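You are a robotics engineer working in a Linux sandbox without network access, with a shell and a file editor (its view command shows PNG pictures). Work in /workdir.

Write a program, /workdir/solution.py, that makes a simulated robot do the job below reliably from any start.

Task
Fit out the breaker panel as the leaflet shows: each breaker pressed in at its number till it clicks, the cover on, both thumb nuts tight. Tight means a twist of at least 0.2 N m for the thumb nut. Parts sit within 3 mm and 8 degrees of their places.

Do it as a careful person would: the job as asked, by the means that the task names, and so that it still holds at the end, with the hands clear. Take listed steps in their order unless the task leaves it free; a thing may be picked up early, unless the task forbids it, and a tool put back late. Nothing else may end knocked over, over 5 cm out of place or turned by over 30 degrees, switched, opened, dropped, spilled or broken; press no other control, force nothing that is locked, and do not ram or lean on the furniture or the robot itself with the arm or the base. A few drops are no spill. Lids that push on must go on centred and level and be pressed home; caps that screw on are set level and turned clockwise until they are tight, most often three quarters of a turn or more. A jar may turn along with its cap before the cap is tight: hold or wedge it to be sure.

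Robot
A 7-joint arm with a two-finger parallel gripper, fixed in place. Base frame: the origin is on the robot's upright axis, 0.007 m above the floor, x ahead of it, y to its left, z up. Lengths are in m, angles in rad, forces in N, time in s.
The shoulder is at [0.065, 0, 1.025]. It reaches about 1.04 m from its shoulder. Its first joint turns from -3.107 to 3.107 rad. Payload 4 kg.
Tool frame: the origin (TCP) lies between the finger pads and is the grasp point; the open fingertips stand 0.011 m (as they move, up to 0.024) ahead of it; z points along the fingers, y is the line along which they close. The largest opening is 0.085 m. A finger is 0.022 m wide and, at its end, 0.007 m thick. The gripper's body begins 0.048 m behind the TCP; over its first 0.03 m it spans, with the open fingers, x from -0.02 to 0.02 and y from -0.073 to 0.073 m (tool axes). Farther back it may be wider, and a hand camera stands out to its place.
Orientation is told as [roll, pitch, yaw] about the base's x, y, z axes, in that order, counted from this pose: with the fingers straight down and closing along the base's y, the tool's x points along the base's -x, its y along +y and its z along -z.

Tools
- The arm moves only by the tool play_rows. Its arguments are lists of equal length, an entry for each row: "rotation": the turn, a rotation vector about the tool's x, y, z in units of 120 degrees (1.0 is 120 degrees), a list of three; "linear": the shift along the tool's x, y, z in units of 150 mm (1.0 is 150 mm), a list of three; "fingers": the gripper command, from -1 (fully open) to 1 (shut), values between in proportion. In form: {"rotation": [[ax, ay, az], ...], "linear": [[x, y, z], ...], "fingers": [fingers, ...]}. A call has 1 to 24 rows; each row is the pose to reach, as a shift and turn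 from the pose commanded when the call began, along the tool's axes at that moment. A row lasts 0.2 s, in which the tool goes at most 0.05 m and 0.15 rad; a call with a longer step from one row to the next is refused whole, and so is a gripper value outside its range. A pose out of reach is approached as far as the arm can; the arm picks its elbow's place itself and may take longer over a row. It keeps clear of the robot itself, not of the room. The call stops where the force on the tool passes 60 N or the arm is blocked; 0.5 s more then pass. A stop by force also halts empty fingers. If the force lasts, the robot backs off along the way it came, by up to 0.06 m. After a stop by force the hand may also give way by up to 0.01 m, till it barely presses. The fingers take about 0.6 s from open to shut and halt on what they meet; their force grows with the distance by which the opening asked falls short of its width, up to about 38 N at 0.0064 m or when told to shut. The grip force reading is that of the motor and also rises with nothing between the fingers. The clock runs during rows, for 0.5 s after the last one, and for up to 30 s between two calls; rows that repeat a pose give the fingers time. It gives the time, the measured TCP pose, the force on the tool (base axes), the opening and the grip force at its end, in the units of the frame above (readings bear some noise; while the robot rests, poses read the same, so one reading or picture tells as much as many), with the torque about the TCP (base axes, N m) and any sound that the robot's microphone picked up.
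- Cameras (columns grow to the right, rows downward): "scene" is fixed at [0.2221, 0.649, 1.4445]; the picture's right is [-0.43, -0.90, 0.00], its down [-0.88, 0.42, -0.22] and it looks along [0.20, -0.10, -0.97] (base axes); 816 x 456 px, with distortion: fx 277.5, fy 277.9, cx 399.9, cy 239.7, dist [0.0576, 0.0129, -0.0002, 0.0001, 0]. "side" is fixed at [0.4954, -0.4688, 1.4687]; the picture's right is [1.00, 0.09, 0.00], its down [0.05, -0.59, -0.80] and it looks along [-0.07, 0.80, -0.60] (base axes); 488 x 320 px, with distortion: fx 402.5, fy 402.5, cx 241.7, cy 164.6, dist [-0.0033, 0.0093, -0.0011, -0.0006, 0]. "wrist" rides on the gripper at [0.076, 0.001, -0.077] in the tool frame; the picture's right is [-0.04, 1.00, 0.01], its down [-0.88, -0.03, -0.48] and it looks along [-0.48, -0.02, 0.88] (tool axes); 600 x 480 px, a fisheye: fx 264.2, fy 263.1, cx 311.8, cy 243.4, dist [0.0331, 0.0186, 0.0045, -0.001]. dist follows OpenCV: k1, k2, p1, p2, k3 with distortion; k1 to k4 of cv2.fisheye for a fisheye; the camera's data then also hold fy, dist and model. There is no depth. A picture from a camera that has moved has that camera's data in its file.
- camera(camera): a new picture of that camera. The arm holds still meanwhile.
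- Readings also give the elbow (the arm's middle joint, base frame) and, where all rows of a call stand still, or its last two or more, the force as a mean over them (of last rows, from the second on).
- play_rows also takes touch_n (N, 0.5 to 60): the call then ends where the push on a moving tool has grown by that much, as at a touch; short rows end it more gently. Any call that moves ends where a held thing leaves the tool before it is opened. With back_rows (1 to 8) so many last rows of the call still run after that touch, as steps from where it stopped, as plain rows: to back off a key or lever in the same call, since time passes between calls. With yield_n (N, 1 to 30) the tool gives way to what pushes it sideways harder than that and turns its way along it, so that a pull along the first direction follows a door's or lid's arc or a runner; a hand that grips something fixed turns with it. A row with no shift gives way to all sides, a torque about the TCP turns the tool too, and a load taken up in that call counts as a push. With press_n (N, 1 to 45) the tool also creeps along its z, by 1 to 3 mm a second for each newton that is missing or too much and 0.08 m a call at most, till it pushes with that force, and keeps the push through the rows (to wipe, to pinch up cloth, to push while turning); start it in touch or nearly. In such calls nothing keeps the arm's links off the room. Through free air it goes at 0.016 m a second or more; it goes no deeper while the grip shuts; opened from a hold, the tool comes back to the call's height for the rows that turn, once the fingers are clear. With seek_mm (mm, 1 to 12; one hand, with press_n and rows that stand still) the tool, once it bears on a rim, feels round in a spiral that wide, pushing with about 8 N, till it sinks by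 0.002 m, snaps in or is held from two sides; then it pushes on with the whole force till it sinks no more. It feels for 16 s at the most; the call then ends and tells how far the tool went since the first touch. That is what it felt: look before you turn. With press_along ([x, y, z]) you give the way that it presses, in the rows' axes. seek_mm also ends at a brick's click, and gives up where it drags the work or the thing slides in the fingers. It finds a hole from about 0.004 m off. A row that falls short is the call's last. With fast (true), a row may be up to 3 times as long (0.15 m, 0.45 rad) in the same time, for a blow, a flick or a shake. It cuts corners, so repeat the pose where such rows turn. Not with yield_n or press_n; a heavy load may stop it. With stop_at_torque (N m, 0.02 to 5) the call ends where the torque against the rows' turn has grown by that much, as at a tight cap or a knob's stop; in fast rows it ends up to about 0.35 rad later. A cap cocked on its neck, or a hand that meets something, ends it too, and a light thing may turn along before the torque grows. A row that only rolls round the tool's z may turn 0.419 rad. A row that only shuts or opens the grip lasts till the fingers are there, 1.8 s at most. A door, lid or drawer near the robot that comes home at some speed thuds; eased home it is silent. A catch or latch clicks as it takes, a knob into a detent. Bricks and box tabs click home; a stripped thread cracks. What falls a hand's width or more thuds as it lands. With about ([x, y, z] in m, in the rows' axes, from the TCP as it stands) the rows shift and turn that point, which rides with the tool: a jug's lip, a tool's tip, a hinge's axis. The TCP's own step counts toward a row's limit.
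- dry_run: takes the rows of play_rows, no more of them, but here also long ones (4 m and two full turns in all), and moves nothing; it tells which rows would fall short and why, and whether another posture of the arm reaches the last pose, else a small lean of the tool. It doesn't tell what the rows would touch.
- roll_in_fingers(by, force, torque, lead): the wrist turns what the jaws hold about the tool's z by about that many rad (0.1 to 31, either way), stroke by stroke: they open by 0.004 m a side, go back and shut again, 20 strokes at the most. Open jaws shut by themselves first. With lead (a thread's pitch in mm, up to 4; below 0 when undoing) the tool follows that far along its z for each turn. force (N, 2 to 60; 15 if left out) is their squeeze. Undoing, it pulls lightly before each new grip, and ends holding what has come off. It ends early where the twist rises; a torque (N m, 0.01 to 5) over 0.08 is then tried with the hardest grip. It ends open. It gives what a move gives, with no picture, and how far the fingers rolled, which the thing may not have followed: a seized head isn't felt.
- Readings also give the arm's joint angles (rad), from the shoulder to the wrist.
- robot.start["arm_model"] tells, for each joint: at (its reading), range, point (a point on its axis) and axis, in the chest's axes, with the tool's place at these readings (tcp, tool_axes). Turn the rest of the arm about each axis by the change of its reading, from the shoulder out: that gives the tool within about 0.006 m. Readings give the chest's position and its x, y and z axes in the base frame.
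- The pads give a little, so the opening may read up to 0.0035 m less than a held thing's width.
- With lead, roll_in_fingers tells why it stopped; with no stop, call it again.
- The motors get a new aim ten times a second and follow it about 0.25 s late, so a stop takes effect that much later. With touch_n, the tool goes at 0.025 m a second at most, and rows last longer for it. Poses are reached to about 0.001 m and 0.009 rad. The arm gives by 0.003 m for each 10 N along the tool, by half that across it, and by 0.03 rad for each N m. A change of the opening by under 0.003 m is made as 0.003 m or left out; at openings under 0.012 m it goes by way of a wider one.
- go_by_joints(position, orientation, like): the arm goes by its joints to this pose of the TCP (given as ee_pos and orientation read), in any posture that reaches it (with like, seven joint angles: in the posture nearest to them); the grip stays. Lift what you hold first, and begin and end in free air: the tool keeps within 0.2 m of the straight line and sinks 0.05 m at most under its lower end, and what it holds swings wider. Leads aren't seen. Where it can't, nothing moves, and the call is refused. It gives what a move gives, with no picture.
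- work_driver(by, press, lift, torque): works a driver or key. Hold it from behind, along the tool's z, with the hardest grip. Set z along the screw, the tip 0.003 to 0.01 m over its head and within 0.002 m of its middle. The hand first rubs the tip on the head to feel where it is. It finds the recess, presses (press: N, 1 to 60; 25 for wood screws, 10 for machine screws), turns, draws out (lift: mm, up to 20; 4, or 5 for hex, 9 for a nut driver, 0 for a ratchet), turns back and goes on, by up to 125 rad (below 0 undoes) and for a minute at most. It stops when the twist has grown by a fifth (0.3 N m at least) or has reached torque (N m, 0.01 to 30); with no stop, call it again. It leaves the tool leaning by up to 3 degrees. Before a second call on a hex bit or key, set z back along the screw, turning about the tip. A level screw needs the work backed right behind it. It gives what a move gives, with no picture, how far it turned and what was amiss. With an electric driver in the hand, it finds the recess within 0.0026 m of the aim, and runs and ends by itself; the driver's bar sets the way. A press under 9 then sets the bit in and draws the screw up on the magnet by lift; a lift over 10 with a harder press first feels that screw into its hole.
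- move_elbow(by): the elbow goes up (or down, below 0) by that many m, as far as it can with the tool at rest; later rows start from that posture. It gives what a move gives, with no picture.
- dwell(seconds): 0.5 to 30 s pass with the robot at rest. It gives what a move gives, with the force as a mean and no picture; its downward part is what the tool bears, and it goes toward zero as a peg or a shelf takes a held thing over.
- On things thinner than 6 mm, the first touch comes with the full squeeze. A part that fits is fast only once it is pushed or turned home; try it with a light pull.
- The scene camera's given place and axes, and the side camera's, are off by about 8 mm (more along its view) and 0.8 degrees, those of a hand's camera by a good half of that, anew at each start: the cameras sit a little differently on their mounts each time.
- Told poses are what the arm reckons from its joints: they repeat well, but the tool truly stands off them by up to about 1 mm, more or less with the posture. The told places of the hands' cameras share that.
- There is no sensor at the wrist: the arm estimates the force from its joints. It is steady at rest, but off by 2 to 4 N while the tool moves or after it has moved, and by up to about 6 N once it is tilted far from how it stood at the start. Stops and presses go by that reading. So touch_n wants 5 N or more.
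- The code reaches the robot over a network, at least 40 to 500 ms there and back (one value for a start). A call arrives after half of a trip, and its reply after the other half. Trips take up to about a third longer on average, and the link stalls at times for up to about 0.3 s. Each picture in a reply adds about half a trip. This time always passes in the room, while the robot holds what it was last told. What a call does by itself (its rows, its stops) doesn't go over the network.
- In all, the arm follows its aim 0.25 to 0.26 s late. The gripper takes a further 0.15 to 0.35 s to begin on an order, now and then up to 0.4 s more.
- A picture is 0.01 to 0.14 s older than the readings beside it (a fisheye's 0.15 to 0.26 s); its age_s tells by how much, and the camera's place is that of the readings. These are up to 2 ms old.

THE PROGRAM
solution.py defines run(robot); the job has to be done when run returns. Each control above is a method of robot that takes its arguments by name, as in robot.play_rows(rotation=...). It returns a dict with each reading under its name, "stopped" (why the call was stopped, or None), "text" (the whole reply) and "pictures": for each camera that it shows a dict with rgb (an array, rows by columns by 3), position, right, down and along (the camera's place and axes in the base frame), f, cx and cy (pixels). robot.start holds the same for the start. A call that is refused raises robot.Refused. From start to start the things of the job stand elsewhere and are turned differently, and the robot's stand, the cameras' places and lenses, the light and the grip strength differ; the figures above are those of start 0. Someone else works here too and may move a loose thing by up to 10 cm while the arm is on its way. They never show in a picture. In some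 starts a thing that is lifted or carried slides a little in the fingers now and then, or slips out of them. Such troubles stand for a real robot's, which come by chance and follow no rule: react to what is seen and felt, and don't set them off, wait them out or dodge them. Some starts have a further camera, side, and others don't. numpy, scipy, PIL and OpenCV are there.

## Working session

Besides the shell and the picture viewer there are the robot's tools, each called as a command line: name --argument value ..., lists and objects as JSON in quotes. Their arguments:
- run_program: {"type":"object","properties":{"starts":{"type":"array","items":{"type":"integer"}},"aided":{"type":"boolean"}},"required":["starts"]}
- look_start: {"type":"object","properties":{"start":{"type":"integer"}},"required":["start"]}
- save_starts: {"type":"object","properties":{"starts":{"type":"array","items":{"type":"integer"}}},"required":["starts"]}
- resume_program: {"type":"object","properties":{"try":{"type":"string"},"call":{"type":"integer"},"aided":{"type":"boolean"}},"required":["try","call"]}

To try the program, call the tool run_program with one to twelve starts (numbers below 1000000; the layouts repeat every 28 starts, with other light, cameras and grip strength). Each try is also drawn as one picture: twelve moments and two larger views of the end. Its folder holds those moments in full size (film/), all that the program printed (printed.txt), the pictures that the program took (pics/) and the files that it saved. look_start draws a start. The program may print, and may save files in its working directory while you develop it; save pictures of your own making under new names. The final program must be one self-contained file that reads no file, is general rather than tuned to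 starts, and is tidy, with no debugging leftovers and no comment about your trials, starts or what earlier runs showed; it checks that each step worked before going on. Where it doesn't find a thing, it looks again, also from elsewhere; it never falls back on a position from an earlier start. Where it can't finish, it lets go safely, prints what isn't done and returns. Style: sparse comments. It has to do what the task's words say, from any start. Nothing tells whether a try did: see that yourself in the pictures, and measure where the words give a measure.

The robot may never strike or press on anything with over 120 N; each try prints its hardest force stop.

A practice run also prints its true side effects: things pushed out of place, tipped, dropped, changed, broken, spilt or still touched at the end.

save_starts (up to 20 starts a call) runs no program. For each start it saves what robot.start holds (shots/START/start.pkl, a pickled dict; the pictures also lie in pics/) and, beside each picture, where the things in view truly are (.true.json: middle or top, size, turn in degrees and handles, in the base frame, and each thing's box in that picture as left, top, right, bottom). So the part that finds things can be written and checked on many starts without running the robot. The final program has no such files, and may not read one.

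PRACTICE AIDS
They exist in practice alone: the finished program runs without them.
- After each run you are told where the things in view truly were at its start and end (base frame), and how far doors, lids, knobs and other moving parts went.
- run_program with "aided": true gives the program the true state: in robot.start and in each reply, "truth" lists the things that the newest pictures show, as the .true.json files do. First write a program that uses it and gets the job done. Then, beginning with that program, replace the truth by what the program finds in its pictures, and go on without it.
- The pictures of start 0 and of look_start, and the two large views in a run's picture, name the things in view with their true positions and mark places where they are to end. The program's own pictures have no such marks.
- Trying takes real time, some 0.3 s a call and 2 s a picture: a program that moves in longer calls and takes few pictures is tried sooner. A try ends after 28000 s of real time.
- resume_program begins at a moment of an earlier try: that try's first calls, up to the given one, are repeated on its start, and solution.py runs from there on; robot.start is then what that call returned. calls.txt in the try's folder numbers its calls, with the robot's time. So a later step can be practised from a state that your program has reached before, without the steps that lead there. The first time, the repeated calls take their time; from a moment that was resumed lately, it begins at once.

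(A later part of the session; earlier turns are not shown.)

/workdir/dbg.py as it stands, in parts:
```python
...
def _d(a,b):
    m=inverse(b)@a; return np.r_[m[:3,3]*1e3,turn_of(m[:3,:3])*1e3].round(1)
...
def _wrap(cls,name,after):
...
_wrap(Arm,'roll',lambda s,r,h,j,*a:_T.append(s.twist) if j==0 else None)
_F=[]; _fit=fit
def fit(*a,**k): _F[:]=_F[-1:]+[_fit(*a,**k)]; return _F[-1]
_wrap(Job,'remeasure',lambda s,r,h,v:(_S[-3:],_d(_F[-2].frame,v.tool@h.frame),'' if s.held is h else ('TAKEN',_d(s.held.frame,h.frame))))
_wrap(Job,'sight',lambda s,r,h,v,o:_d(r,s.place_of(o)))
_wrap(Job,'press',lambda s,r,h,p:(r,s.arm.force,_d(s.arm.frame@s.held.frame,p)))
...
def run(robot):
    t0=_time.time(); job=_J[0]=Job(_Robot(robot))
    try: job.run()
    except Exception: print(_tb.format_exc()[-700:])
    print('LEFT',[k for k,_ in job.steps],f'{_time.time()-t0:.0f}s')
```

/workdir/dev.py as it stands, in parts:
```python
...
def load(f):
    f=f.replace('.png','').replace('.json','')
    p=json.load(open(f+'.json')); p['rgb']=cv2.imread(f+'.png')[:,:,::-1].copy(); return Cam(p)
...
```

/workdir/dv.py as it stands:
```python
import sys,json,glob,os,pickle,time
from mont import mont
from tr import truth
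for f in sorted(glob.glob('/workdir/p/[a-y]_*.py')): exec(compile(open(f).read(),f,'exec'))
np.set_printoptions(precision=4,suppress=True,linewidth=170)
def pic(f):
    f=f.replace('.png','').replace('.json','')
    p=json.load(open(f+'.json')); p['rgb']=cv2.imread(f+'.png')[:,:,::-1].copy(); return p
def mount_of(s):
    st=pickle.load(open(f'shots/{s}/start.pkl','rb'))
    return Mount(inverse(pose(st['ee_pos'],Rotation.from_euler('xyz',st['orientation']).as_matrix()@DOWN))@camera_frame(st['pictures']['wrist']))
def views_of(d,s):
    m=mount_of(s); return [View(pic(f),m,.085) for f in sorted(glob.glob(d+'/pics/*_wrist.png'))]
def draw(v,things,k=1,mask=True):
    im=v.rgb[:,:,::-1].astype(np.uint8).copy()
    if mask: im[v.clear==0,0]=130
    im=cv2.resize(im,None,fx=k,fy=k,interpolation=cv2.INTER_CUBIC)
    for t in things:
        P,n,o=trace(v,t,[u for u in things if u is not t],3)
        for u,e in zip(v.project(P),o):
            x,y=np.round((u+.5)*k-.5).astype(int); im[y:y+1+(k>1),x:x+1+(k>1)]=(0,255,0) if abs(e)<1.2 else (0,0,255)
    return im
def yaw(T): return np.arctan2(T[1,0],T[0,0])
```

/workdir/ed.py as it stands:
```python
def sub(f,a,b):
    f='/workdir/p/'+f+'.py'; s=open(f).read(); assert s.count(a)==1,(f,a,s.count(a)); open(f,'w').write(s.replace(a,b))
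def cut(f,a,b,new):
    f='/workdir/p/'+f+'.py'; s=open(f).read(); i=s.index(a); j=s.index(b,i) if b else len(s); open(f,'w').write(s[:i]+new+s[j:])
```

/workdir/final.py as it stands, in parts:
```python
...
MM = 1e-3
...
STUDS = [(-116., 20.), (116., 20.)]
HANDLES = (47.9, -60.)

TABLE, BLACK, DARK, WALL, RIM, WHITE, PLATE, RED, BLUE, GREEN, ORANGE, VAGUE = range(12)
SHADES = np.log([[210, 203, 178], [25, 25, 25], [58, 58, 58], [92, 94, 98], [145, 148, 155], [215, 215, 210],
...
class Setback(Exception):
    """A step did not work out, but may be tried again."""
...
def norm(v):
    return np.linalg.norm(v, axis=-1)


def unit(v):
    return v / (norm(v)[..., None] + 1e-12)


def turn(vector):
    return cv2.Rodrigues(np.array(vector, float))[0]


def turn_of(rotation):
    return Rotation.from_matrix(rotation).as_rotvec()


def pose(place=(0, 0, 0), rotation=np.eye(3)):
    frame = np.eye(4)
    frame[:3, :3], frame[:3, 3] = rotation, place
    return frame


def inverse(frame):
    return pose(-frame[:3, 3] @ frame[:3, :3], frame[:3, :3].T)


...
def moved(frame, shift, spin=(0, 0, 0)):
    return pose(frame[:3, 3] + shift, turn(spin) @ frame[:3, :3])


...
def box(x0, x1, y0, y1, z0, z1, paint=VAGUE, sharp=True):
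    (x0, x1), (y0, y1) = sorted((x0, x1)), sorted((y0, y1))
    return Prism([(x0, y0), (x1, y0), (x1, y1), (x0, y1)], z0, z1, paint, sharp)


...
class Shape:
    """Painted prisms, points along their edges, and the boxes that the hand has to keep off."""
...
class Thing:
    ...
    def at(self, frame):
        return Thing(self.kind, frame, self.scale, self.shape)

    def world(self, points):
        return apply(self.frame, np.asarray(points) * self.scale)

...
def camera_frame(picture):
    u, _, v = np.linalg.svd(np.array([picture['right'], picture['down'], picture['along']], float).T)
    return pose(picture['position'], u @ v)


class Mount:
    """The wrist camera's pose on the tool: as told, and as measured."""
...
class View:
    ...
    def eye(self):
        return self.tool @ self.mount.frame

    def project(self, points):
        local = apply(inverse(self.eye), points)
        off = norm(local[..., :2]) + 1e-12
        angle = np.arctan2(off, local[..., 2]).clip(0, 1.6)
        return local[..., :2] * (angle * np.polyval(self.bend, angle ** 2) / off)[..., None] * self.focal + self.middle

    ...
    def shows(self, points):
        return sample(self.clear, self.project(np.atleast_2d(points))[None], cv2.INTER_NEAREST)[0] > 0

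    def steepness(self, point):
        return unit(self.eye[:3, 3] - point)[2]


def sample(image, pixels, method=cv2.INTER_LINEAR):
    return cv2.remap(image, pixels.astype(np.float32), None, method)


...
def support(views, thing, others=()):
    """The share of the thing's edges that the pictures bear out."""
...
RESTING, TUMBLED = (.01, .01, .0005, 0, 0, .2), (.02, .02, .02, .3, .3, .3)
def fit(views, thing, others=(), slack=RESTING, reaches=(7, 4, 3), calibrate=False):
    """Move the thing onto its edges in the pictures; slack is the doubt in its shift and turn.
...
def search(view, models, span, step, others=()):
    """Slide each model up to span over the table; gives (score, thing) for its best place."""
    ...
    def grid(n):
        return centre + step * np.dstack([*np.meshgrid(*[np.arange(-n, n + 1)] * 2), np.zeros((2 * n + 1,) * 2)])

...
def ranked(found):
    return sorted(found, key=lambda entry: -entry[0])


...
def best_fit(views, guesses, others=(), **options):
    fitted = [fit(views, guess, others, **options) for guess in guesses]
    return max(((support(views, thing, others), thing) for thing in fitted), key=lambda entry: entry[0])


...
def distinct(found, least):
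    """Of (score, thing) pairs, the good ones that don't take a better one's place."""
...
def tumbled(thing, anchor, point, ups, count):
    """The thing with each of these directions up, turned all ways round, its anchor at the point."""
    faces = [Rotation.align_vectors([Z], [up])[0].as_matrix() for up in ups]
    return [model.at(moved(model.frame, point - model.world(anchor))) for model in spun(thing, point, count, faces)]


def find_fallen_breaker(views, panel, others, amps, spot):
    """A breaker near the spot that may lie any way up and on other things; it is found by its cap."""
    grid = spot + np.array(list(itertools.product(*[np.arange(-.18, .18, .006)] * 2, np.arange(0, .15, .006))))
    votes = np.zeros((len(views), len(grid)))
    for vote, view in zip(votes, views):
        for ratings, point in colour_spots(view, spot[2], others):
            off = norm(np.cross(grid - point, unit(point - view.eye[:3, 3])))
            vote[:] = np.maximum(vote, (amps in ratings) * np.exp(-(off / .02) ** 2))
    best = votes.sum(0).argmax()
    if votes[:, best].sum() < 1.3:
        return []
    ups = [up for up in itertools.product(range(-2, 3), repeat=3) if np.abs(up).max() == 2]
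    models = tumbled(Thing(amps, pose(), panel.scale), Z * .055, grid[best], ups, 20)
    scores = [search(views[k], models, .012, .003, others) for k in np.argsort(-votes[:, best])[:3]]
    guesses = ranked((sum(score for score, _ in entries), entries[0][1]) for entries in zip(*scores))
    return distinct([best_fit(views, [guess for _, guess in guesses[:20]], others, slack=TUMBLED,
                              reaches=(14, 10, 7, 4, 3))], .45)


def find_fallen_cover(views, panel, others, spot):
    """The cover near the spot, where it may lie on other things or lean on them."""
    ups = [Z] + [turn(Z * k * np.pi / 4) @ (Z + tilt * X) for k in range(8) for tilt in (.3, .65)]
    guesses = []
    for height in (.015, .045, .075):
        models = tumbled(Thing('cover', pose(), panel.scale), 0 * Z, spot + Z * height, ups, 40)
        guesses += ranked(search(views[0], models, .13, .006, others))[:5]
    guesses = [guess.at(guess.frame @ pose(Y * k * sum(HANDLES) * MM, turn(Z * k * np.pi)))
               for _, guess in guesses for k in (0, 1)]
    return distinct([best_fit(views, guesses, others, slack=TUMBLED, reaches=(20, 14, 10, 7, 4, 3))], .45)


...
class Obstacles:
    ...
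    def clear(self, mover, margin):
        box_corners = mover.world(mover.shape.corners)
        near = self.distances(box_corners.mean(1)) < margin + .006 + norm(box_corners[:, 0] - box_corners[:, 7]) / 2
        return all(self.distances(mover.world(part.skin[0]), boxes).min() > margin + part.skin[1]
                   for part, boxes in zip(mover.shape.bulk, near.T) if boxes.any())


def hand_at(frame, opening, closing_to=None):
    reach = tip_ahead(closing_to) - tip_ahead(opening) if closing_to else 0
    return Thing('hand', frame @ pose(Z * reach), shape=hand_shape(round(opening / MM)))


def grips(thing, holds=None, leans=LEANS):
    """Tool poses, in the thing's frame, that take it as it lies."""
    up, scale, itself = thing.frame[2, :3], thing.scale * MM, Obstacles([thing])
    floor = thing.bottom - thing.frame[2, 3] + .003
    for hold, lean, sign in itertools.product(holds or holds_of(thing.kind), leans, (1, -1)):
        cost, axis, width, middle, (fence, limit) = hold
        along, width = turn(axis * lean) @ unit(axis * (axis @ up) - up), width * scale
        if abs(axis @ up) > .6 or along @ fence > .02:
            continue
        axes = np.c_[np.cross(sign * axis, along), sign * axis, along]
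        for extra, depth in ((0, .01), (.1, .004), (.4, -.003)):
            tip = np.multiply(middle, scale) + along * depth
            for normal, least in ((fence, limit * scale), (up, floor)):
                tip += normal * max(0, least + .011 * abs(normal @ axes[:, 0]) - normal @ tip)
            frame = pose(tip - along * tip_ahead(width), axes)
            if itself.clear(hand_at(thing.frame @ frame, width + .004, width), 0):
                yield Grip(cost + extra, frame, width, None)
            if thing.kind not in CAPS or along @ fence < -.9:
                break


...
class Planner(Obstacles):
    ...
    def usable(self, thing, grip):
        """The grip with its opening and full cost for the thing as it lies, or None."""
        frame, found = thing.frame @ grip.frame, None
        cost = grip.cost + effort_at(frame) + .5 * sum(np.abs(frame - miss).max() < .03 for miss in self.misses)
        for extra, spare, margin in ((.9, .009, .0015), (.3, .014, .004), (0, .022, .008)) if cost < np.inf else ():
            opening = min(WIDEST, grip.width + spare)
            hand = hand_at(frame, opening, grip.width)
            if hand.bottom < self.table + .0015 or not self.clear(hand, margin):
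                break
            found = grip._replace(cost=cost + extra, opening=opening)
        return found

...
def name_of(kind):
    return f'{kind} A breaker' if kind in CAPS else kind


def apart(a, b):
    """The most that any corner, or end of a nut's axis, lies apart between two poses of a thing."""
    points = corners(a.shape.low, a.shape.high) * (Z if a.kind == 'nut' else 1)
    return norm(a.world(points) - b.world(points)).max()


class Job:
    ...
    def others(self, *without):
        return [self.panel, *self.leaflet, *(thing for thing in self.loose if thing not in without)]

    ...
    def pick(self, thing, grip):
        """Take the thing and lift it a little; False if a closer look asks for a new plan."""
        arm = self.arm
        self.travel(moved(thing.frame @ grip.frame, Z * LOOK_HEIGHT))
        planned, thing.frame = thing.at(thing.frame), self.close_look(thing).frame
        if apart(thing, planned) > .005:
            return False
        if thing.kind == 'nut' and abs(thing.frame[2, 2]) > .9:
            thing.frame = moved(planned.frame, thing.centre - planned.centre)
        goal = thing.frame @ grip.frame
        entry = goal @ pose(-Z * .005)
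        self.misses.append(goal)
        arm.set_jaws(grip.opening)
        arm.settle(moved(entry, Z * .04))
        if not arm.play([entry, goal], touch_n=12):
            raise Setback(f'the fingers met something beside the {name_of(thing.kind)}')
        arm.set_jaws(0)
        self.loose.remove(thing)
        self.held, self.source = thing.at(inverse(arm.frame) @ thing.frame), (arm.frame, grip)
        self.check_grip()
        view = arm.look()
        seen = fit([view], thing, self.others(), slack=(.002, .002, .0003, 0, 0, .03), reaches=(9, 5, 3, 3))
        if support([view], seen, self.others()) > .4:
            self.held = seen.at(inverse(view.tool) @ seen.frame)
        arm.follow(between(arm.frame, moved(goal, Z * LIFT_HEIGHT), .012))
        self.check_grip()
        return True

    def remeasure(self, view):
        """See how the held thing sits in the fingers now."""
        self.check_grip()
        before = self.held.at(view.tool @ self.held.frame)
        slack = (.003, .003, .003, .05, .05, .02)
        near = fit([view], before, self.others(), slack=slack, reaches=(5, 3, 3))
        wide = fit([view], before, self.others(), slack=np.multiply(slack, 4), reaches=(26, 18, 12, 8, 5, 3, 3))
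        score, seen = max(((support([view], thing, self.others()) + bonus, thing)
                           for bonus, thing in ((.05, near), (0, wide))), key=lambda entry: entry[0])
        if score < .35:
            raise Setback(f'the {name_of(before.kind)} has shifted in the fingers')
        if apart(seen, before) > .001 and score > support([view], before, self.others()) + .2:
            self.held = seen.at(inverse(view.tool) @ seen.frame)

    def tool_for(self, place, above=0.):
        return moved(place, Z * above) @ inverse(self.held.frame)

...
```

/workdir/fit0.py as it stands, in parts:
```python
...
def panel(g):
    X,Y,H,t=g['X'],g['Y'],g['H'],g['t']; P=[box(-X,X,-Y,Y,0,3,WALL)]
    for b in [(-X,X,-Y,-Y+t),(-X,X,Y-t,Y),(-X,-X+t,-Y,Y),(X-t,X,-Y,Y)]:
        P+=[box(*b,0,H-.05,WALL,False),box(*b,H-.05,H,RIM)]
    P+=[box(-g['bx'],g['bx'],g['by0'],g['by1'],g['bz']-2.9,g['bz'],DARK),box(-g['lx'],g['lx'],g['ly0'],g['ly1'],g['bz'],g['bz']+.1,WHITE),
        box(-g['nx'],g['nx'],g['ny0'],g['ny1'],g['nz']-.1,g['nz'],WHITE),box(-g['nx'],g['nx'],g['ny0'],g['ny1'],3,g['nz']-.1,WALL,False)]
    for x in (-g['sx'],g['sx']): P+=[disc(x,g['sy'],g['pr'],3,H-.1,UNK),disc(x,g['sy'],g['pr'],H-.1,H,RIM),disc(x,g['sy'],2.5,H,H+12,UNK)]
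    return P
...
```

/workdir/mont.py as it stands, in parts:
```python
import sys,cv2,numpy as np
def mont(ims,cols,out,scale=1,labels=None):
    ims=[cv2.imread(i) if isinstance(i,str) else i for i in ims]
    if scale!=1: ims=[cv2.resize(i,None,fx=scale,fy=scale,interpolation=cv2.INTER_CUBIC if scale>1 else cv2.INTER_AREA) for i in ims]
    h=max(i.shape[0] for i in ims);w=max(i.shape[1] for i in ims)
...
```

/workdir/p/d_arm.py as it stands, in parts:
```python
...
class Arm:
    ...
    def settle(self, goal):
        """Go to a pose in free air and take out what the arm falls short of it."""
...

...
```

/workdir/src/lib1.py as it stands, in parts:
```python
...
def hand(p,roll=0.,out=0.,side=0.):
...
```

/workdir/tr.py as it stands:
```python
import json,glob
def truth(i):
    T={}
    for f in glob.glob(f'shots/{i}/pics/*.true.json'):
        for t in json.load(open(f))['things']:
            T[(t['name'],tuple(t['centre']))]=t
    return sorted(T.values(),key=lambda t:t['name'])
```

View /workdir/runs/020_start47/film.png

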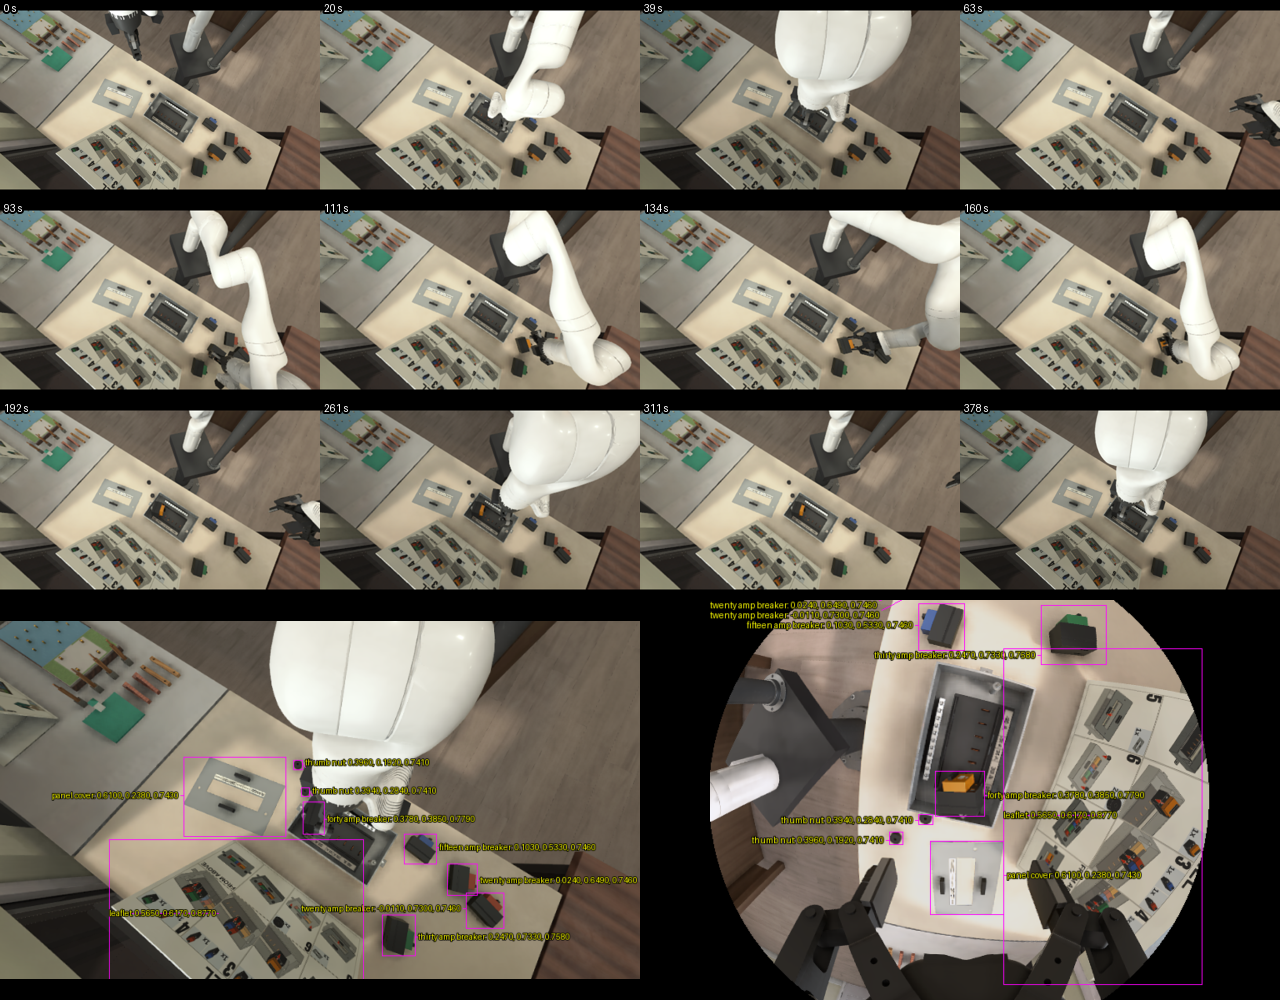

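```bash
cd /workdir && ls runs/020_start47/pics | grep png | tr '\n' ' ' | sed 's/_wrist.png//g'; grep -c camera runs/020_start47/calls.txt; grep camera runs/020_start47/calls.txt | awk '{printf "%s ",$1}'
```

```text
000_scene.png 000_side.png 000 004 007 009 011 014 017 019 022 024 026 029 032 035 037 040 042 045 047 053 062 068 082 090 098 107 115 128 130 132 134 137 139 143 146 150 153 156 160 175 181 183 185 187 189 192 196 199 202 206 209 212 219 52
3 5 7 9 11 13 15 17 19 21 23 25 27 29 31 33 35 37 42 49 53 65 72 78 86 93 104 106 108 110 112 114 117 120 123 126 129 132 146 151 153 155 157 159 161 164 167 170 173 176 179 185 
```

```bash
cd /workdir && cat >> dv.py <<'E'

def run_state(d):
    import re
    s=int(d.split('start')[-1]); 
    p0=pic(d+'/pics/000_wrist.png')
    W=[Thing(k,f,sc,Shape([box(l[0]/MM,h[0]/MM,l[1]/MM,h[1]/MM,l[2]/MM,h[2]/MM) for l,h in parts]) if k=='leaflet' else None) for k,f,sc,parts in pickle.load(open(d+'/world.pkl','rb'))]
    l=[l for l in open(d+'/log.txt') if 'measure_panel' in l][0]
    e=np.array(list(map(float,re.findall(r'\[([^\]]*)\]',l)[-1].split())))*1e-3
    m=Mount(np.load(d+'/told.npy')) if os.path.exists(d+'/told.npy') else mount_of(s)
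    m.frame=m.told@pose(e[:3],turn(e[3:]))
    calls=[int(l.split()[0]) for l in open(d+'/calls.txt') if 'camera' in l]
    files=sorted(glob.glob(d+'/pics/*_wrist.png'))[1:]
    return W,lambda a,b=None,o=.085:[View(pic(f),m,o) for c,f in zip(calls,files) if a<=c<=(b or a)]
E
python - <<'E'
s=open('/workdir/dbg.py').read()
s=s.replace("    try: job.run()","    np.save('told.npy',job.arm.mount.told)\n    try: job.run()")
open('/workdir/dbg.py','w').write(s)
E
```

```text
(no output)
```

save_starts --starts '[47,48]'

```text
shots/47: start.pkl, pics/000_scene.true.json, pics/000_wrist.true.json, pics/000_side.true.json
shots/48: start.pkl, pics/000_scene.true.json, pics/000_wrist.true.json, pics/000_side.true.json
```

```bash
cd /workdir && cat > t7.py <<'E'
from dv import *
W,V=run_state('runs/020_start47'); P=W[0]; O=[t for t in W if t.kind!=40]
A,B=V(117,132),V(164,179)
t0=time.time(); rb=find_fallen_breaker(B,P,O,40,np.array([.35,.41,P.frame[2,3]])); print(rb[0][0],rb[0][1].centre,rb[0][1].frame[:3,:3],time.time()-t0)
T=rb[0][1]; print('support in A',support(A,T,O), best_fit(A,[T],O,slack=TUMBLED)[0])
ra=find_fallen_breaker(A,P,O,40,np.array([.278,.4957,P.frame[2,3]])); print(ra[0][0],ra[0][1].centre,ra[0][1].frame[:3,:3])
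pickle.dump((T.frame,ra[0][1].frame),open('v/f47.pkl','wb'))
ims=[]
for t,vs in ((ra[0][1],A),(T,A),(T,B)):
    row=[]
    for v in vs:
        u=v.project(T.centre).astype(int); im=np.pad(draw(v,[t],2),((150,150),(150,150),(0,0))); row.append(im[2*u[1]+40:2*u[1]+260,2*u[0]+40:2*u[0]+260])
    ims.append(np.hstack(row))
cv2.imwrite('v/o.png',(255*(np.vstack(ims)/255)**.7).astype(np.uint8))
E
python t7.py
```

```text
0.7439164183916414 [0.3772 0.3859 0.78  ] [[ 0.0961 -0.4989 -0.8613]
 [ 0.3212 -0.8035  0.5013]
 [-0.9421 -0.3248  0.083 ]] 17.899946689605713
support in A 0.7144214661590255 0.775668485772714
0.6502977643357177 [0.347  0.4044 0.7827] [[ 0.1176  0.496   0.8603]
 [ 0.3162  0.8025 -0.5059]
 [-0.9414  0.3316 -0.0625]]
```

View /workdir/v/o.png

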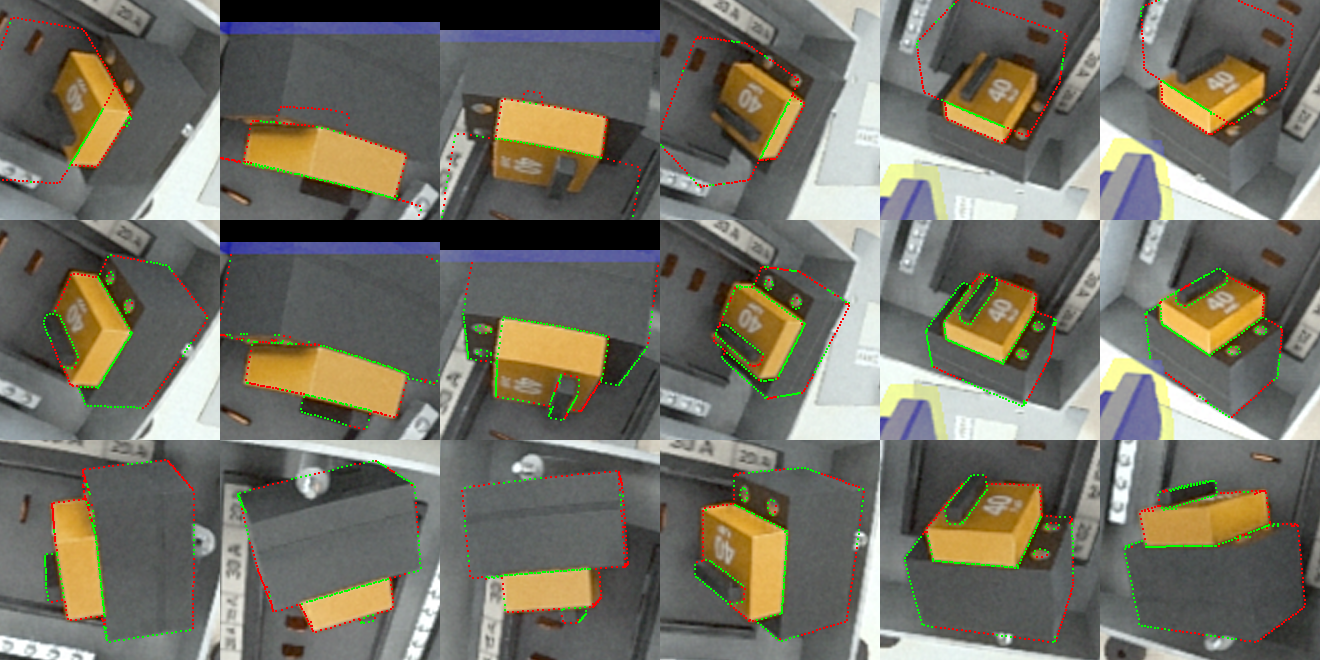

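```bash
cd /workdir; grep -B4 -A8 '^#348' runs/020_start48/log.txt | cut -c1-220; grep -h TAKEN runs/020*/log.txt runs/016*/log.txt | cut -c1-200; cat > t8.py <<'E'
from dv import *
W,V=run_state('runs/020_start48')
vs=V(335,356,.042)
cv2.imwrite('v/o.png',np.hstack([v.rgb[100:,100:520,::-1] for v in vs[-3:]]))
E
python t8.py
```

```text
#326 t506 press True [-9.2 5.1 21.2] [-0.9 -0.1 -1. -0.2 0.9 3.7] 
#332 t512 plan 30 c1.1 w0.042 o0.064 [-0.28 0.83 0.78 0.53 0.54 0.32] -> 1 [-0.17 0.66 0.81 1.74 0.16 -0.93] 
#337 t521 close_look 30 [0.9 0.78] [ 0.9 0.4 2.9 -3.9 0. -0. ] 
#345 t533 pick 0.0421 0.86 [ 0.9 -0.1 0.5 -1.8 2.9 2.6] [ 2.4 -1.5 1.7 0.8 1.3 0.9 0.3] 
#348 t539 remeasure [0.18 0.36 0.06] [ 5.5 -2.8 2.3 -31.8 64.7 -1.3] TAKEN [ 15.6 -10.5 2.5 15.7 2.1 -2. ] 
#353 t546 plan 30 c0.3 w0.042 o0.064 [-0.19 0.67 0.82 1.76 0. 0. ] -> None 
#356 SETBACK in close_look: the 30 A breaker is not where it was
#356 SETBACK in pick: the 30 A breaker is not where it was
#372 t578 find 6 [cover 0.92 20 0.89 nut 0.84 nut 0.83 30 0.81 20 0.67] 9s
#372 t578 survey [30 [0.705 -0.169 0.781] 1.0 20 [0.592 -0.145 0.759] 0.0 cover [0.265 -0.687 0.757] 1.0 nut [0.344 -0.455 0.755] 1.0 nut [0.117 -0.636 0.755] 1.0 leaflet [0.762 -0.567 0.897] 1.0] 9s
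#374 t578 plan 30 c0.3 w0.042 o0.064 [-0.26 0.67 0.81 1.82 0. 0. ] -> None 
#379 t595 close_look 30 [0.92 0.73] [-0.2 1.2 0.5 0. 0. 4. ] 
#387 t608 pick 0.0421 0.88 [ 0. -0.1 0.4 2.2 0.8 7.4] [ 2.5 -1.3 1.8 0.8 1.2 1.6 1.4] 
#73 t113 remeasure [0.92 0.91 0.76] [ 0.4 -0.5 2.2 -2.8 8.4 -2.7] TAKEN [ 0.4 -0.5 2.2 -2.8 8.4 -2.7] 
#141 t218 remeasure [0.94 0.94 0.7] [-3.6 0.2 0. 2.2 66.2 -2.7] TAKEN [-3.6 0.2 0. 2.2 66.2 -2.7] 
#348 t539 remeasure [0.18 0.36 0.06] [ 5.5 -2.8 2.3 -31.8 64.7 -1.3] TAKEN [ 15.6 -10.5 2.5 15.7 2.1 -2. ] 
#393 t619 remeasure [0.47 0.82 0.41] [ 1.8 -1.6 -1.8 -26.1 -46.7 -12.3] TAKEN [-1. 0.4 -6.5 6.5 25.2 -6.7] 
#157 t211 remeasure [0.83 0.83 0.41] [ 0.2 0.4 -2.8 7.5 16.3 -4.9] TAKEN [ 0.2 0.4 -2.8 7.5 16.3 -4.9] 
#163 t219 remeasure [0.91 0.91 0.44] [ 0.5 -0.3 -4.4 -5.3 -11.8 1.1] TAKEN [ 0.5 -0.3 -4.4 -5.3 -11.8 1.1] 
#72 t180 remeasure [0.89 0.89 0.7] [ -0.5 -0.6 -1.3 -0.7 -23.5 -2.9] TAKEN [ -0.5 -0.6 -1.3 -0.7 -23.5 -2.9] 
#176 t386 remeasure [0.89 0.9 0.52] [-2.8 -5.5 1.1 13.2 20. 3.2] TAKEN [-2.8 -5.5 1.1 13.2 20. 3.2] 
#192 t412 remeasure [0.67 0.93 0.46] [-2.1 0.9 -2.1 12.6 25.8 -3.7] TAKEN [-2.1 5.3 -2.6 4.5 23.7 -3.8] 
#293 t558 remeasure [0.93 0.93 0.58] [ -1.5 -1.3 -5.9 -21.4 -3.8 2.7] TAKEN [ -1.5 -1.3 -5.9 -21.4 -3.8 2.7] 
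#128 t197 remeasure [0.86 0.86 0.39] [ 0.2 -0. -2.9 3.4 14.9 8.6] TAKEN [ 0.2 -0. -2.9 3.4 14.9 8.6] 
#163 t320 remeasure [0.92 0.91 0.74] [-0.1 0.5 2.7 -3.2 18.7 -0.8] TAKEN [-0.1 0.5 2.7 -3.2 18.7 -0.8] 
#63 t132 remeasure [0.93 0.93 0.55] [-3.1 0.1 -1.1 3.1 50.6 0.4] TAKEN [-3.1 0.1 -1.1 3.1 50.6 0.4] [ WARN:0@0.567] global loadsave.cpp:1063 imwrite_ Unsupported depth image for selected encoder is fallbacked to CV_8U.
```

View /workdir/v/o.png

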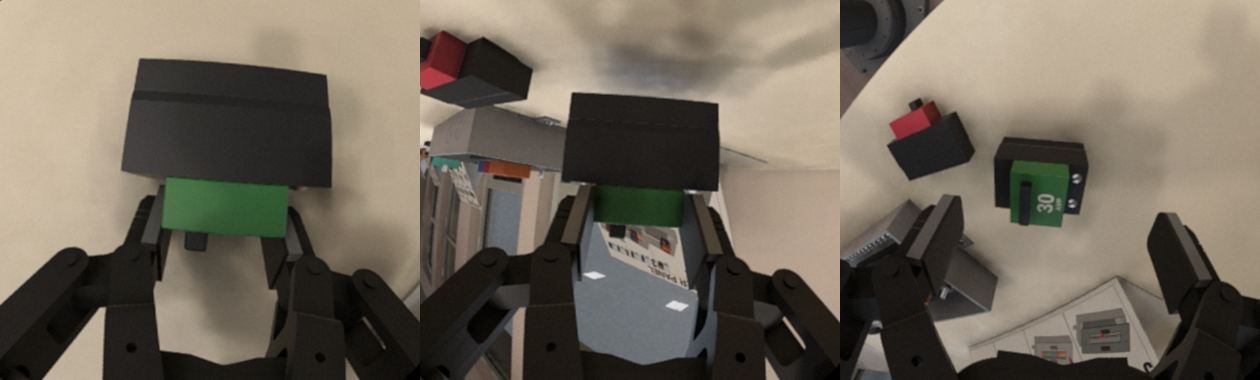

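```bash
cd /workdir && cat > t8.py <<'E'
from dv import *
W,V=run_state('runs/020_start48')
a,b,c=V(335,356,.042)[-3:]
t=[t for t in W if t.kind==30][0]; O=[W[0]]
s,t=best_fit([a],[t],O,reaches=(14,9,5,3,3)); print(s)
held=t.at(inverse(a.tool)@t.frame)
t0=time.time()
R=[]
for x,z,r in itertools.product((-.01,0,.01),(0,.008,.018),(-.3,0,.3)):
    g=held.at(b.tool@pose([x,0,z+.015],turn(Y*r))@pose(-Z*.015)@held.frame)
    f=fit([b],g,O,slack=(.012,.012,.012,.2,.2,.2),reaches=(20,14,9,6,4,3,3))
    m=inverse(b.tool)@f.frame@inverse(held.frame)
    R.append((support([b],f,O),x,z,r,np.r_[m[:3,3]*1e3,turn_of(m[:3,:3])*1e3].round(0)))
print(time.time()-t0)
for r in ranked(R)[:8]: print(r)
E
python t8.py
```

```text
0.8588157346959824
0.6228203773498535
(np.float64(0.9300475926091163), -0.01, 0.018, -0.3, array([-20.,   0.,  25.,   6.,  33., -11.]))
(np.float64(0.9300318650505839), -0.01, 0.018, 0, array([-20.,   0.,  26.,   5.,  38., -11.]))
(np.float64(0.9299597956202512), -0.01, 0.018, 0.3, array([-20.,   0.,  26.,   5.,  42., -11.]))
(np.float64(0.9298204874636249), -0.01, 0.008, 0, array([-20.,   0.,  26.,   6.,  38., -11.]))
(np.float64(0.9297263200233504), -0.01, 0.008, -0.3, array([-20.,   0.,  25.,   6.,  33., -11.]))
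(np.float64(0.929585189791412), -0.01, 0, 0, array([-20.,   0.,  26.,   5.,  38., -11.]))
(np.float64(0.9295724297179596), 0, 0, -0.3, array([-20.,   0.,  25.,   6.,  34., -11.]))
(np.float64(0.9295210148340319), -0.01, 0, -0.3, array([-20.,   0.,  25.,   6.,  33., -11.]))
```

```bash
cd /workdir && python - <<'E'
from ed import *
cut('f_job',"        before = self.held.at(view.tool @ self.held.frame)\n","    def tool_for","""        before, others = self.held.at(view.tool @ self.held.frame), self.others()
        slack = np.array([.003, .003, .003, .05, .05, .02])
        score, seen = best_fit([view], [before], others, slack=slack, reaches=(5, 3, 3))
        if score < .8:
            guesses = [before.at(view.tool @ pose([x, 0, z], turn(Y * pivot)) @ self.held.frame)
                       for x, z, pivot in itertools.product((0, -.012, .012), (0, .006, .015), (0, -.25, .25))]
            slid = best_fit([view], guesses, others, slack=4 * slack, reaches=(20, 14, 9, 6, 4, 3, 3))
            score, seen = slid if slid[0] > score + .08 else (score, seen)
        if score < .4:
            raise Setback(f'the {name_of(before.kind)} has shifted in the fingers')
        if apart(seen, before) > .001 and score > support([view], before, others) + .2:
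            self.held = seen.at(inverse(view.tool) @ seen.frame)

""")
sub('f_job',"        arm.settle(moved(entry, Z * .04))\n","        arm.settle(backed(entry, .04))\n")
sub('e_plan',"def grips(thing,","""def backed(frame, distance):
    \"\"\"A grip's pose drawn back as steeply as the fingers can pass the thing.\"\"\"
    return moved(frame, distance * unit(Z - frame[:3, 1] * frame[2, 1]))


def grips(thing,""")
sub('e_plan',"""            hand = hand_at(frame, opening, grip.width)
            if hand.bottom < self.table + .0015 or not self.clear(hand, margin):
""","""            hands = [hand_at(frame, opening, grip.width)]
            hands += [hand_at(backed(frame, distance), opening) for distance in (.02, .04) if abs(frame[2, 1]) > .05]
            if hands[0].bottom < self.table + .0015 or not all(self.clear(hand, margin) for hand in hands):
""")
cut('c_find',"    models = tumbled(Thing(amps, pose(), panel.scale), Z * .055","def find_fallen_cover","""    models = tumbled(Thing(amps, pose(), panel.scale), CAP_MIDDLE, grid[best], ups, 20)
    scores = [search(views[k], models, .012, .003, others) for k in np.argsort(-votes[:, best])[:3]]
    guesses = ranked((sum(score for score, _ in entries), entries[0][1]) for entries in zip(*scores))
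    refine = functools.partial(best_fit, views, others=others, slack=TUMBLED, reaches=(14, 10, 7, 4, 3, 3))
    breaker, cap = refine([guess for _, guess in guesses[:20]])[1], pose(CAP_MIDDLE * panel.scale)
    return distinct([refine([breaker.at(breaker.frame @ cap @ pose(rotation=way) @ inverse(cap))
                             for way in Rotation.create_group('O').as_matrix()])], .45)


""")
sub('a_head',"HANDLES = (47.9, -60.)\n","HANDLES = (47.9, -60.)\nCAP_MIDDLE = 53 * MM * Z\n")
s=open('dbg.py').read()
a=s.index("_F=[]; _fit=fit"); b=s.index("_wrap(Job,'sight'")
s=s[:a]+"""_F=[]; _bf=best_fit
def best_fit(*a,**k): _F[:]=_F[-1:]+[_bf(*a,**k)]; return _F[-1]
_wrap(Job,'remeasure',lambda s,r,h,v:([f[0] for f in _F],_d(_F[-1][1].frame,v.tool@h.frame),'' if s.held is h else ('TAKEN',_d(s.held.frame,h.frame))))
"""+s[b:]
open('dbg.py','w').write(s)
E
sed -i 's/^pickle.dump((T.frame.*//' t7.py; python t7.py; grep -h -A3 'plan cover' runs/020*/log.txt | grep remeasure | cut -c1-100;  grep -h -A12 'plan cover' runs/020_start4[01]/log.txt | cut -c1-150
```

```text
0.7421355469972956 [0.3772 0.3859 0.78  ] [[ 0.0956 -0.499  -0.8613]
 [ 0.322  -0.8032  0.5011]
 [-0.9419 -0.3253  0.0839]] 23.141123056411743
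support in A 0.7153727342325025 0.7756213480033812
0.7756486696248828 [0.3768 0.3869 0.7804] [[ 0.0941 -0.5018 -0.8599]
 [ 0.3244 -0.8011  0.503 ]
 [-0.9412 -0.3263  0.0875]]
#451 t649 remeasure [0.86 0.85 0.84] [ 0.4 0.2 -0.1 -12.8 -3.8 -0.1] 
#387 t485 remeasure [0.78 0.78 0.76] [ 0.2 0.1 0.1 -7.7 7.9 -0.4] 
#436 t557 remeasure [0.93 0.93 0.88] [-0.2 -0.1 0. 1.3 -4.7 5.9] 
#355 t465 remeasure [0.84 0.84 0.81] [ 0.1 0.1 0.2 -13.4 1.1 2.6] 
#422 t588 remeasure [0.79 0.79 0.78] [ 0.5 0.2 -0.2 -8.5 -0.2 2.4] 
#492 t757 remeasure [0.8 0.8 0.76] [ 0.7 0.3 -0.4 -15.1 1.9 0.1] 
#379 t478 remeasure [0.82 0.84 0.76] [ 0.5 0.7 1.3 14.1 0.8 4.1] 
#438 t626 plan cover c0.3 w0.012 o0.034 [0.5 0.58 0.78 1.26 0. 0. ] -> None 
#441 t632 close_look cover [0.85 0.96] [-0.2 0.1 0.1 0. 0. -0.6] 
#447 t642 pick 0.0116 0.95 [ 0.3 -0.2 0.3 0. -1.2 1.3] [ 0.1 1.1 -0.9 1.3 0.9 1.2 0.7] 
#451 t649 remeasure [0.86 0.85 0.84] [ 0.4 0.2 -0.1 -12.8 -3.8 -0.1] 
#451 t649 sight [ 0.1 -0.3 0.1 0. 0. -0.1] 
#453 t651 remeasure [0.84 0.91 0.91] [-0.1 -0.1 -0.1 -2. -0.3 1.2] 
#453 t651 sight [ 0.1 -0.3 0.2 0. 0. 0.1] 
#456 t655 settle [-0.4 0.1 0.4 -2. 3.2 1.2] 
#458 t657 remeasure [0.91 0.91 0.91] [-0. 0.1 -0.2 -7.8 0. 1.7] 
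#461 t661 plan nut c0.3 w0.026 o0.048 [ 0.83 0.4 0.78 -0.03 0. 0. ] -> None 
#464 t665 close_look nut [0.88 0.77] [ 0.2 -0.2 0.1 0. 0. 12.9] 
#472 t677 pick 0.026 0.79 [ 0.7 0.3 0.4 -0. -0.9 -5.7] [ 0.3 0.7 -0.8 2. 0.7 0.7 -0.7] 
#475 t683 sight [-0.3 -0.5 -0.3 0. 0. 0.3] 
--
#372 t466 plan cover c0.2 w0.012 o0.034 [-0.33 0.66 0.76 -0.3 0. 0. ] -> None 
#375 t470 close_look cover [0.85 0.94] [-0.2 0.3 0.2 0. 0. -0.6] 
#383 t480 pick 0.0117 0.93 [ 0.8 0.1 1. -0.4 4.8 -2.7] [-0.3 1.1 0. 0.9 -0. 1.2 -0.3] 
#387 t485 remeasure [0.78 0.78 0.76] [ 0.2 0.1 0.1 -7.7 7.9 -0.4] 
#387 t485 sight [-0.2 -0.3 0.2 0. 0. -0.1] 
#389 t486 remeasure [0.9 0.9 0.87] [ 0.2 0. -0. -4.5 6.9 0.1] 
#389 t486 sight [-0.1 -0.2 0.2 0. 0. 0. ] 
#392 t489 settle [ 0.1 0.1 -0.6 4.6 4.2 -1.4] 
#394 t491 remeasure [0.91 0.91 0.86] [ 0.4 0.2 -0.2 -8.4 7.5 -0. ] 
#397 t494 plan nut c0.4 w0.026 o0.048 [-0.61 0.4 0.76 -0.16 0. 0. ] -> None 
#400 t498 close_look nut [0.89 0.78] [ 0.6 0.5 0. 0. 0. 81.8] 
#408 t508 pick 0.0255 0.81 [ 0.2 -0.1 0.3 3.1 7.5 -5. ] [-0.6 0.6 0.1 2. -0.1 0.5 -0.1] 
#413 t515 sight [-0.5 -1. -0. 0. 0. 1.2] 
```

```bash
cd /workdir && grep -h -o "heard: .*" runs/020*/log.txt runs/016*/log.txt | cut -c1-60 | sed 's/[0-9.]\+/N/g' | sort | uniq -c; cat > t9.py <<'E'
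from dv import *
import re
ims=[]
for d in sorted(glob.glob('runs/020*'))+['runs/016_start44','runs/016_start46']:
    W=pickle.load(open(d+'/world.pkl','rb')); P=Thing('panel',W[0][1],W[0][2])
    best=None
    for f in sorted(glob.glob(d+'/pics/*_wrist.png'))[1:12]:
        p=pic(f); v=View(p,Mount(pose([.076,0,-.077],camera_frame(dict(right=[-.04,1,.01],down=[-.88,-.03,-.48],along=[-.48,-.02,.88],position=[0,0,0]))[:3,:3])),.085)
        c=P.world([0,.06,.01]); s=v.steepness(c)**3/norm(v.eye[:3,3]-c)*v.shows(P.world([[-.09,.06,.01],[.09,.06,.01]])).all()
        if not best or s>best[0]: best=(s,v)
    v=best[1]; x,y=np.meshgrid(np.arange(-.11,.11,.0004),np.arange(.078,.042,-.0004))
    ims.append(sample(v.rgb,v.project(P.world(np.dstack([x,y,0*x+.01]))),cv2.INTER_CUBIC)[:,:,::-1].clip(0,255).astype(np.uint8))
cv2.imwrite('v/o.png',np.hstack([np.vstack(ims[:5]),np.vstack(ims[5:])]))
E
python t9.py
```

```text
      1 heard: pop}
      1 heard: snap pop}
      1 heard: snap stops so far: N}
     55 heard: snap}
      2 heard: thud}
```

View /workdir/v/o.png

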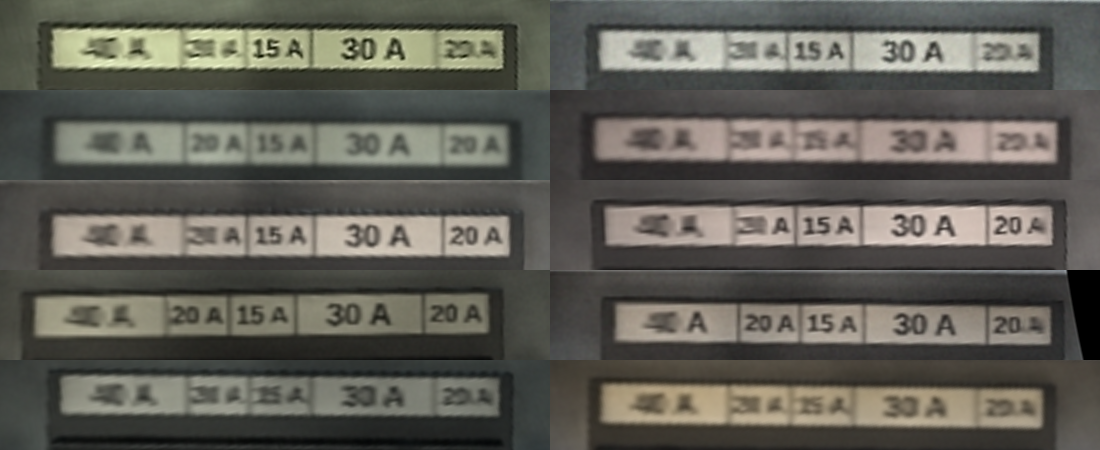

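```bash
cd /workdir && grep -B5 -A5 "pop" runs/020*/log.txt runs/016*/log.txt | cut -c1-230
```

```text
runs/016_start41/log.txt-#212 t442 sight [ 0.6 0.4 -0.2 0. 0. 0.3] 
runs/016_start41/log.txt-#215 t445 settle [ 0.1 -0.4 0.5 1.7 5.9 4.1] 
runs/016_start41/log.txt-#218 t450 remeasure [0.91 0.91 0.81] [-0.2 0.4 -1.6 7.4 -8.7 17.5] 
runs/016_start41/log.txt-#218 t450 sight [ 0.8 0.2 -2.2 0. 0. -0.1] 
runs/016_start41/log.txt-#221 t453 settle [ 0.7 -0. -0. 3.7 1.9 2.7] 
runs/016_start41/log.txt: #228 play_rows {ee_pos: [0.4725 0.1189 0.8091] contact_force: [-3.9 -6.4 22.2] opening: 0.0403 heard: snap pop}
runs/016_start41/log.txt-#228 t458 press True [-3.9 -6.4 22.2] [ 0.6 0.7 1.1 1.8 -2.8 -9.7] 
runs/016_start41/log.txt- #229 play_rows {ee_pos: [0.4725 0.1189 0.8091] contact_force: [-2.9 -5.1 0.0] opening: 0.0403 heard: snap}
runs/016_start41/log.txt-#231 t462 next_move 15 c0.9 w0.039 o0.061 [0.87 0.49 0.76 1.34 0.15 0.61] -> 1 [ 0.97 0.51 0.8 1.39 -0.17 -0.93] 
runs/016_start41/log.txt-#234 t471 close_look 15 [0.9 0.83] [ 0.4 0.5 -4.2 3.5 0. 0. ] 
runs/016_start41/log.txt-#242 t482 pick 0.0403 0.79 [-0.4 0.1 -1.9 0. 1.1 -0.4] [-0.1 1.4 -1.3 1.7 0.9 0.9 1. ] 
--
runs/016_start41/log.txt-#365 t662 settle [-0.6 0.3 0.7 -5.9 2.8 -2.1] 
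runs/016_start41/log.txt-#368 t666 remeasure [0.85 0.85 0.78] [-0.7 0.5 -1.4 9. 4.8 9.5] 
runs/016_start41/log.txt-#368 t666 sight [ 0. 0.1 -1.2 0. 0. -0.2] 
runs/016_start41/log.txt-#371 t669 settle [ 3.7 -0.2 -0.6 3.1 6.8 5.5] 
runs/016_start41/log.txt-#374 t671 press False [ -4.9 -21.7 13.7] [ 4.2 2.1 8.8 6.2 -2.8 -9.5] 
runs/016_start41/log.txt: #375 play_rows {ee_pos: [0.467 0.0216 0.8207] contact_force: [0.2 -18.3 -6.4] opening: 0.0403 heard: pop}
runs/016_start41/log.txt-#377 t673 remeasure [0.87 0.87 0.78] [-0.6 0.6 -1.6 10.3 -2. 10.2] 
runs/016_start41/log.txt-#377 t673 sight [ 0.1 0. -1.3 0. 0. -0.2] 
runs/016_start41/log.txt-#380 t676 settle [ 2.8 0.4 -2.6 1.1 7.8 2.5] 
runs/016_start41/log.txt-#381 t677 press False [ -6.2 -31.3 11.4] [ 3.4 1.4 14.8 6.2 -7.7 -2.5] 
runs/016_start41/log.txt-#384 t679 remeasure [0.89 0.9 0.82] [-0.8 0.2 -1.5 4.5 5.4 10.8] 
```

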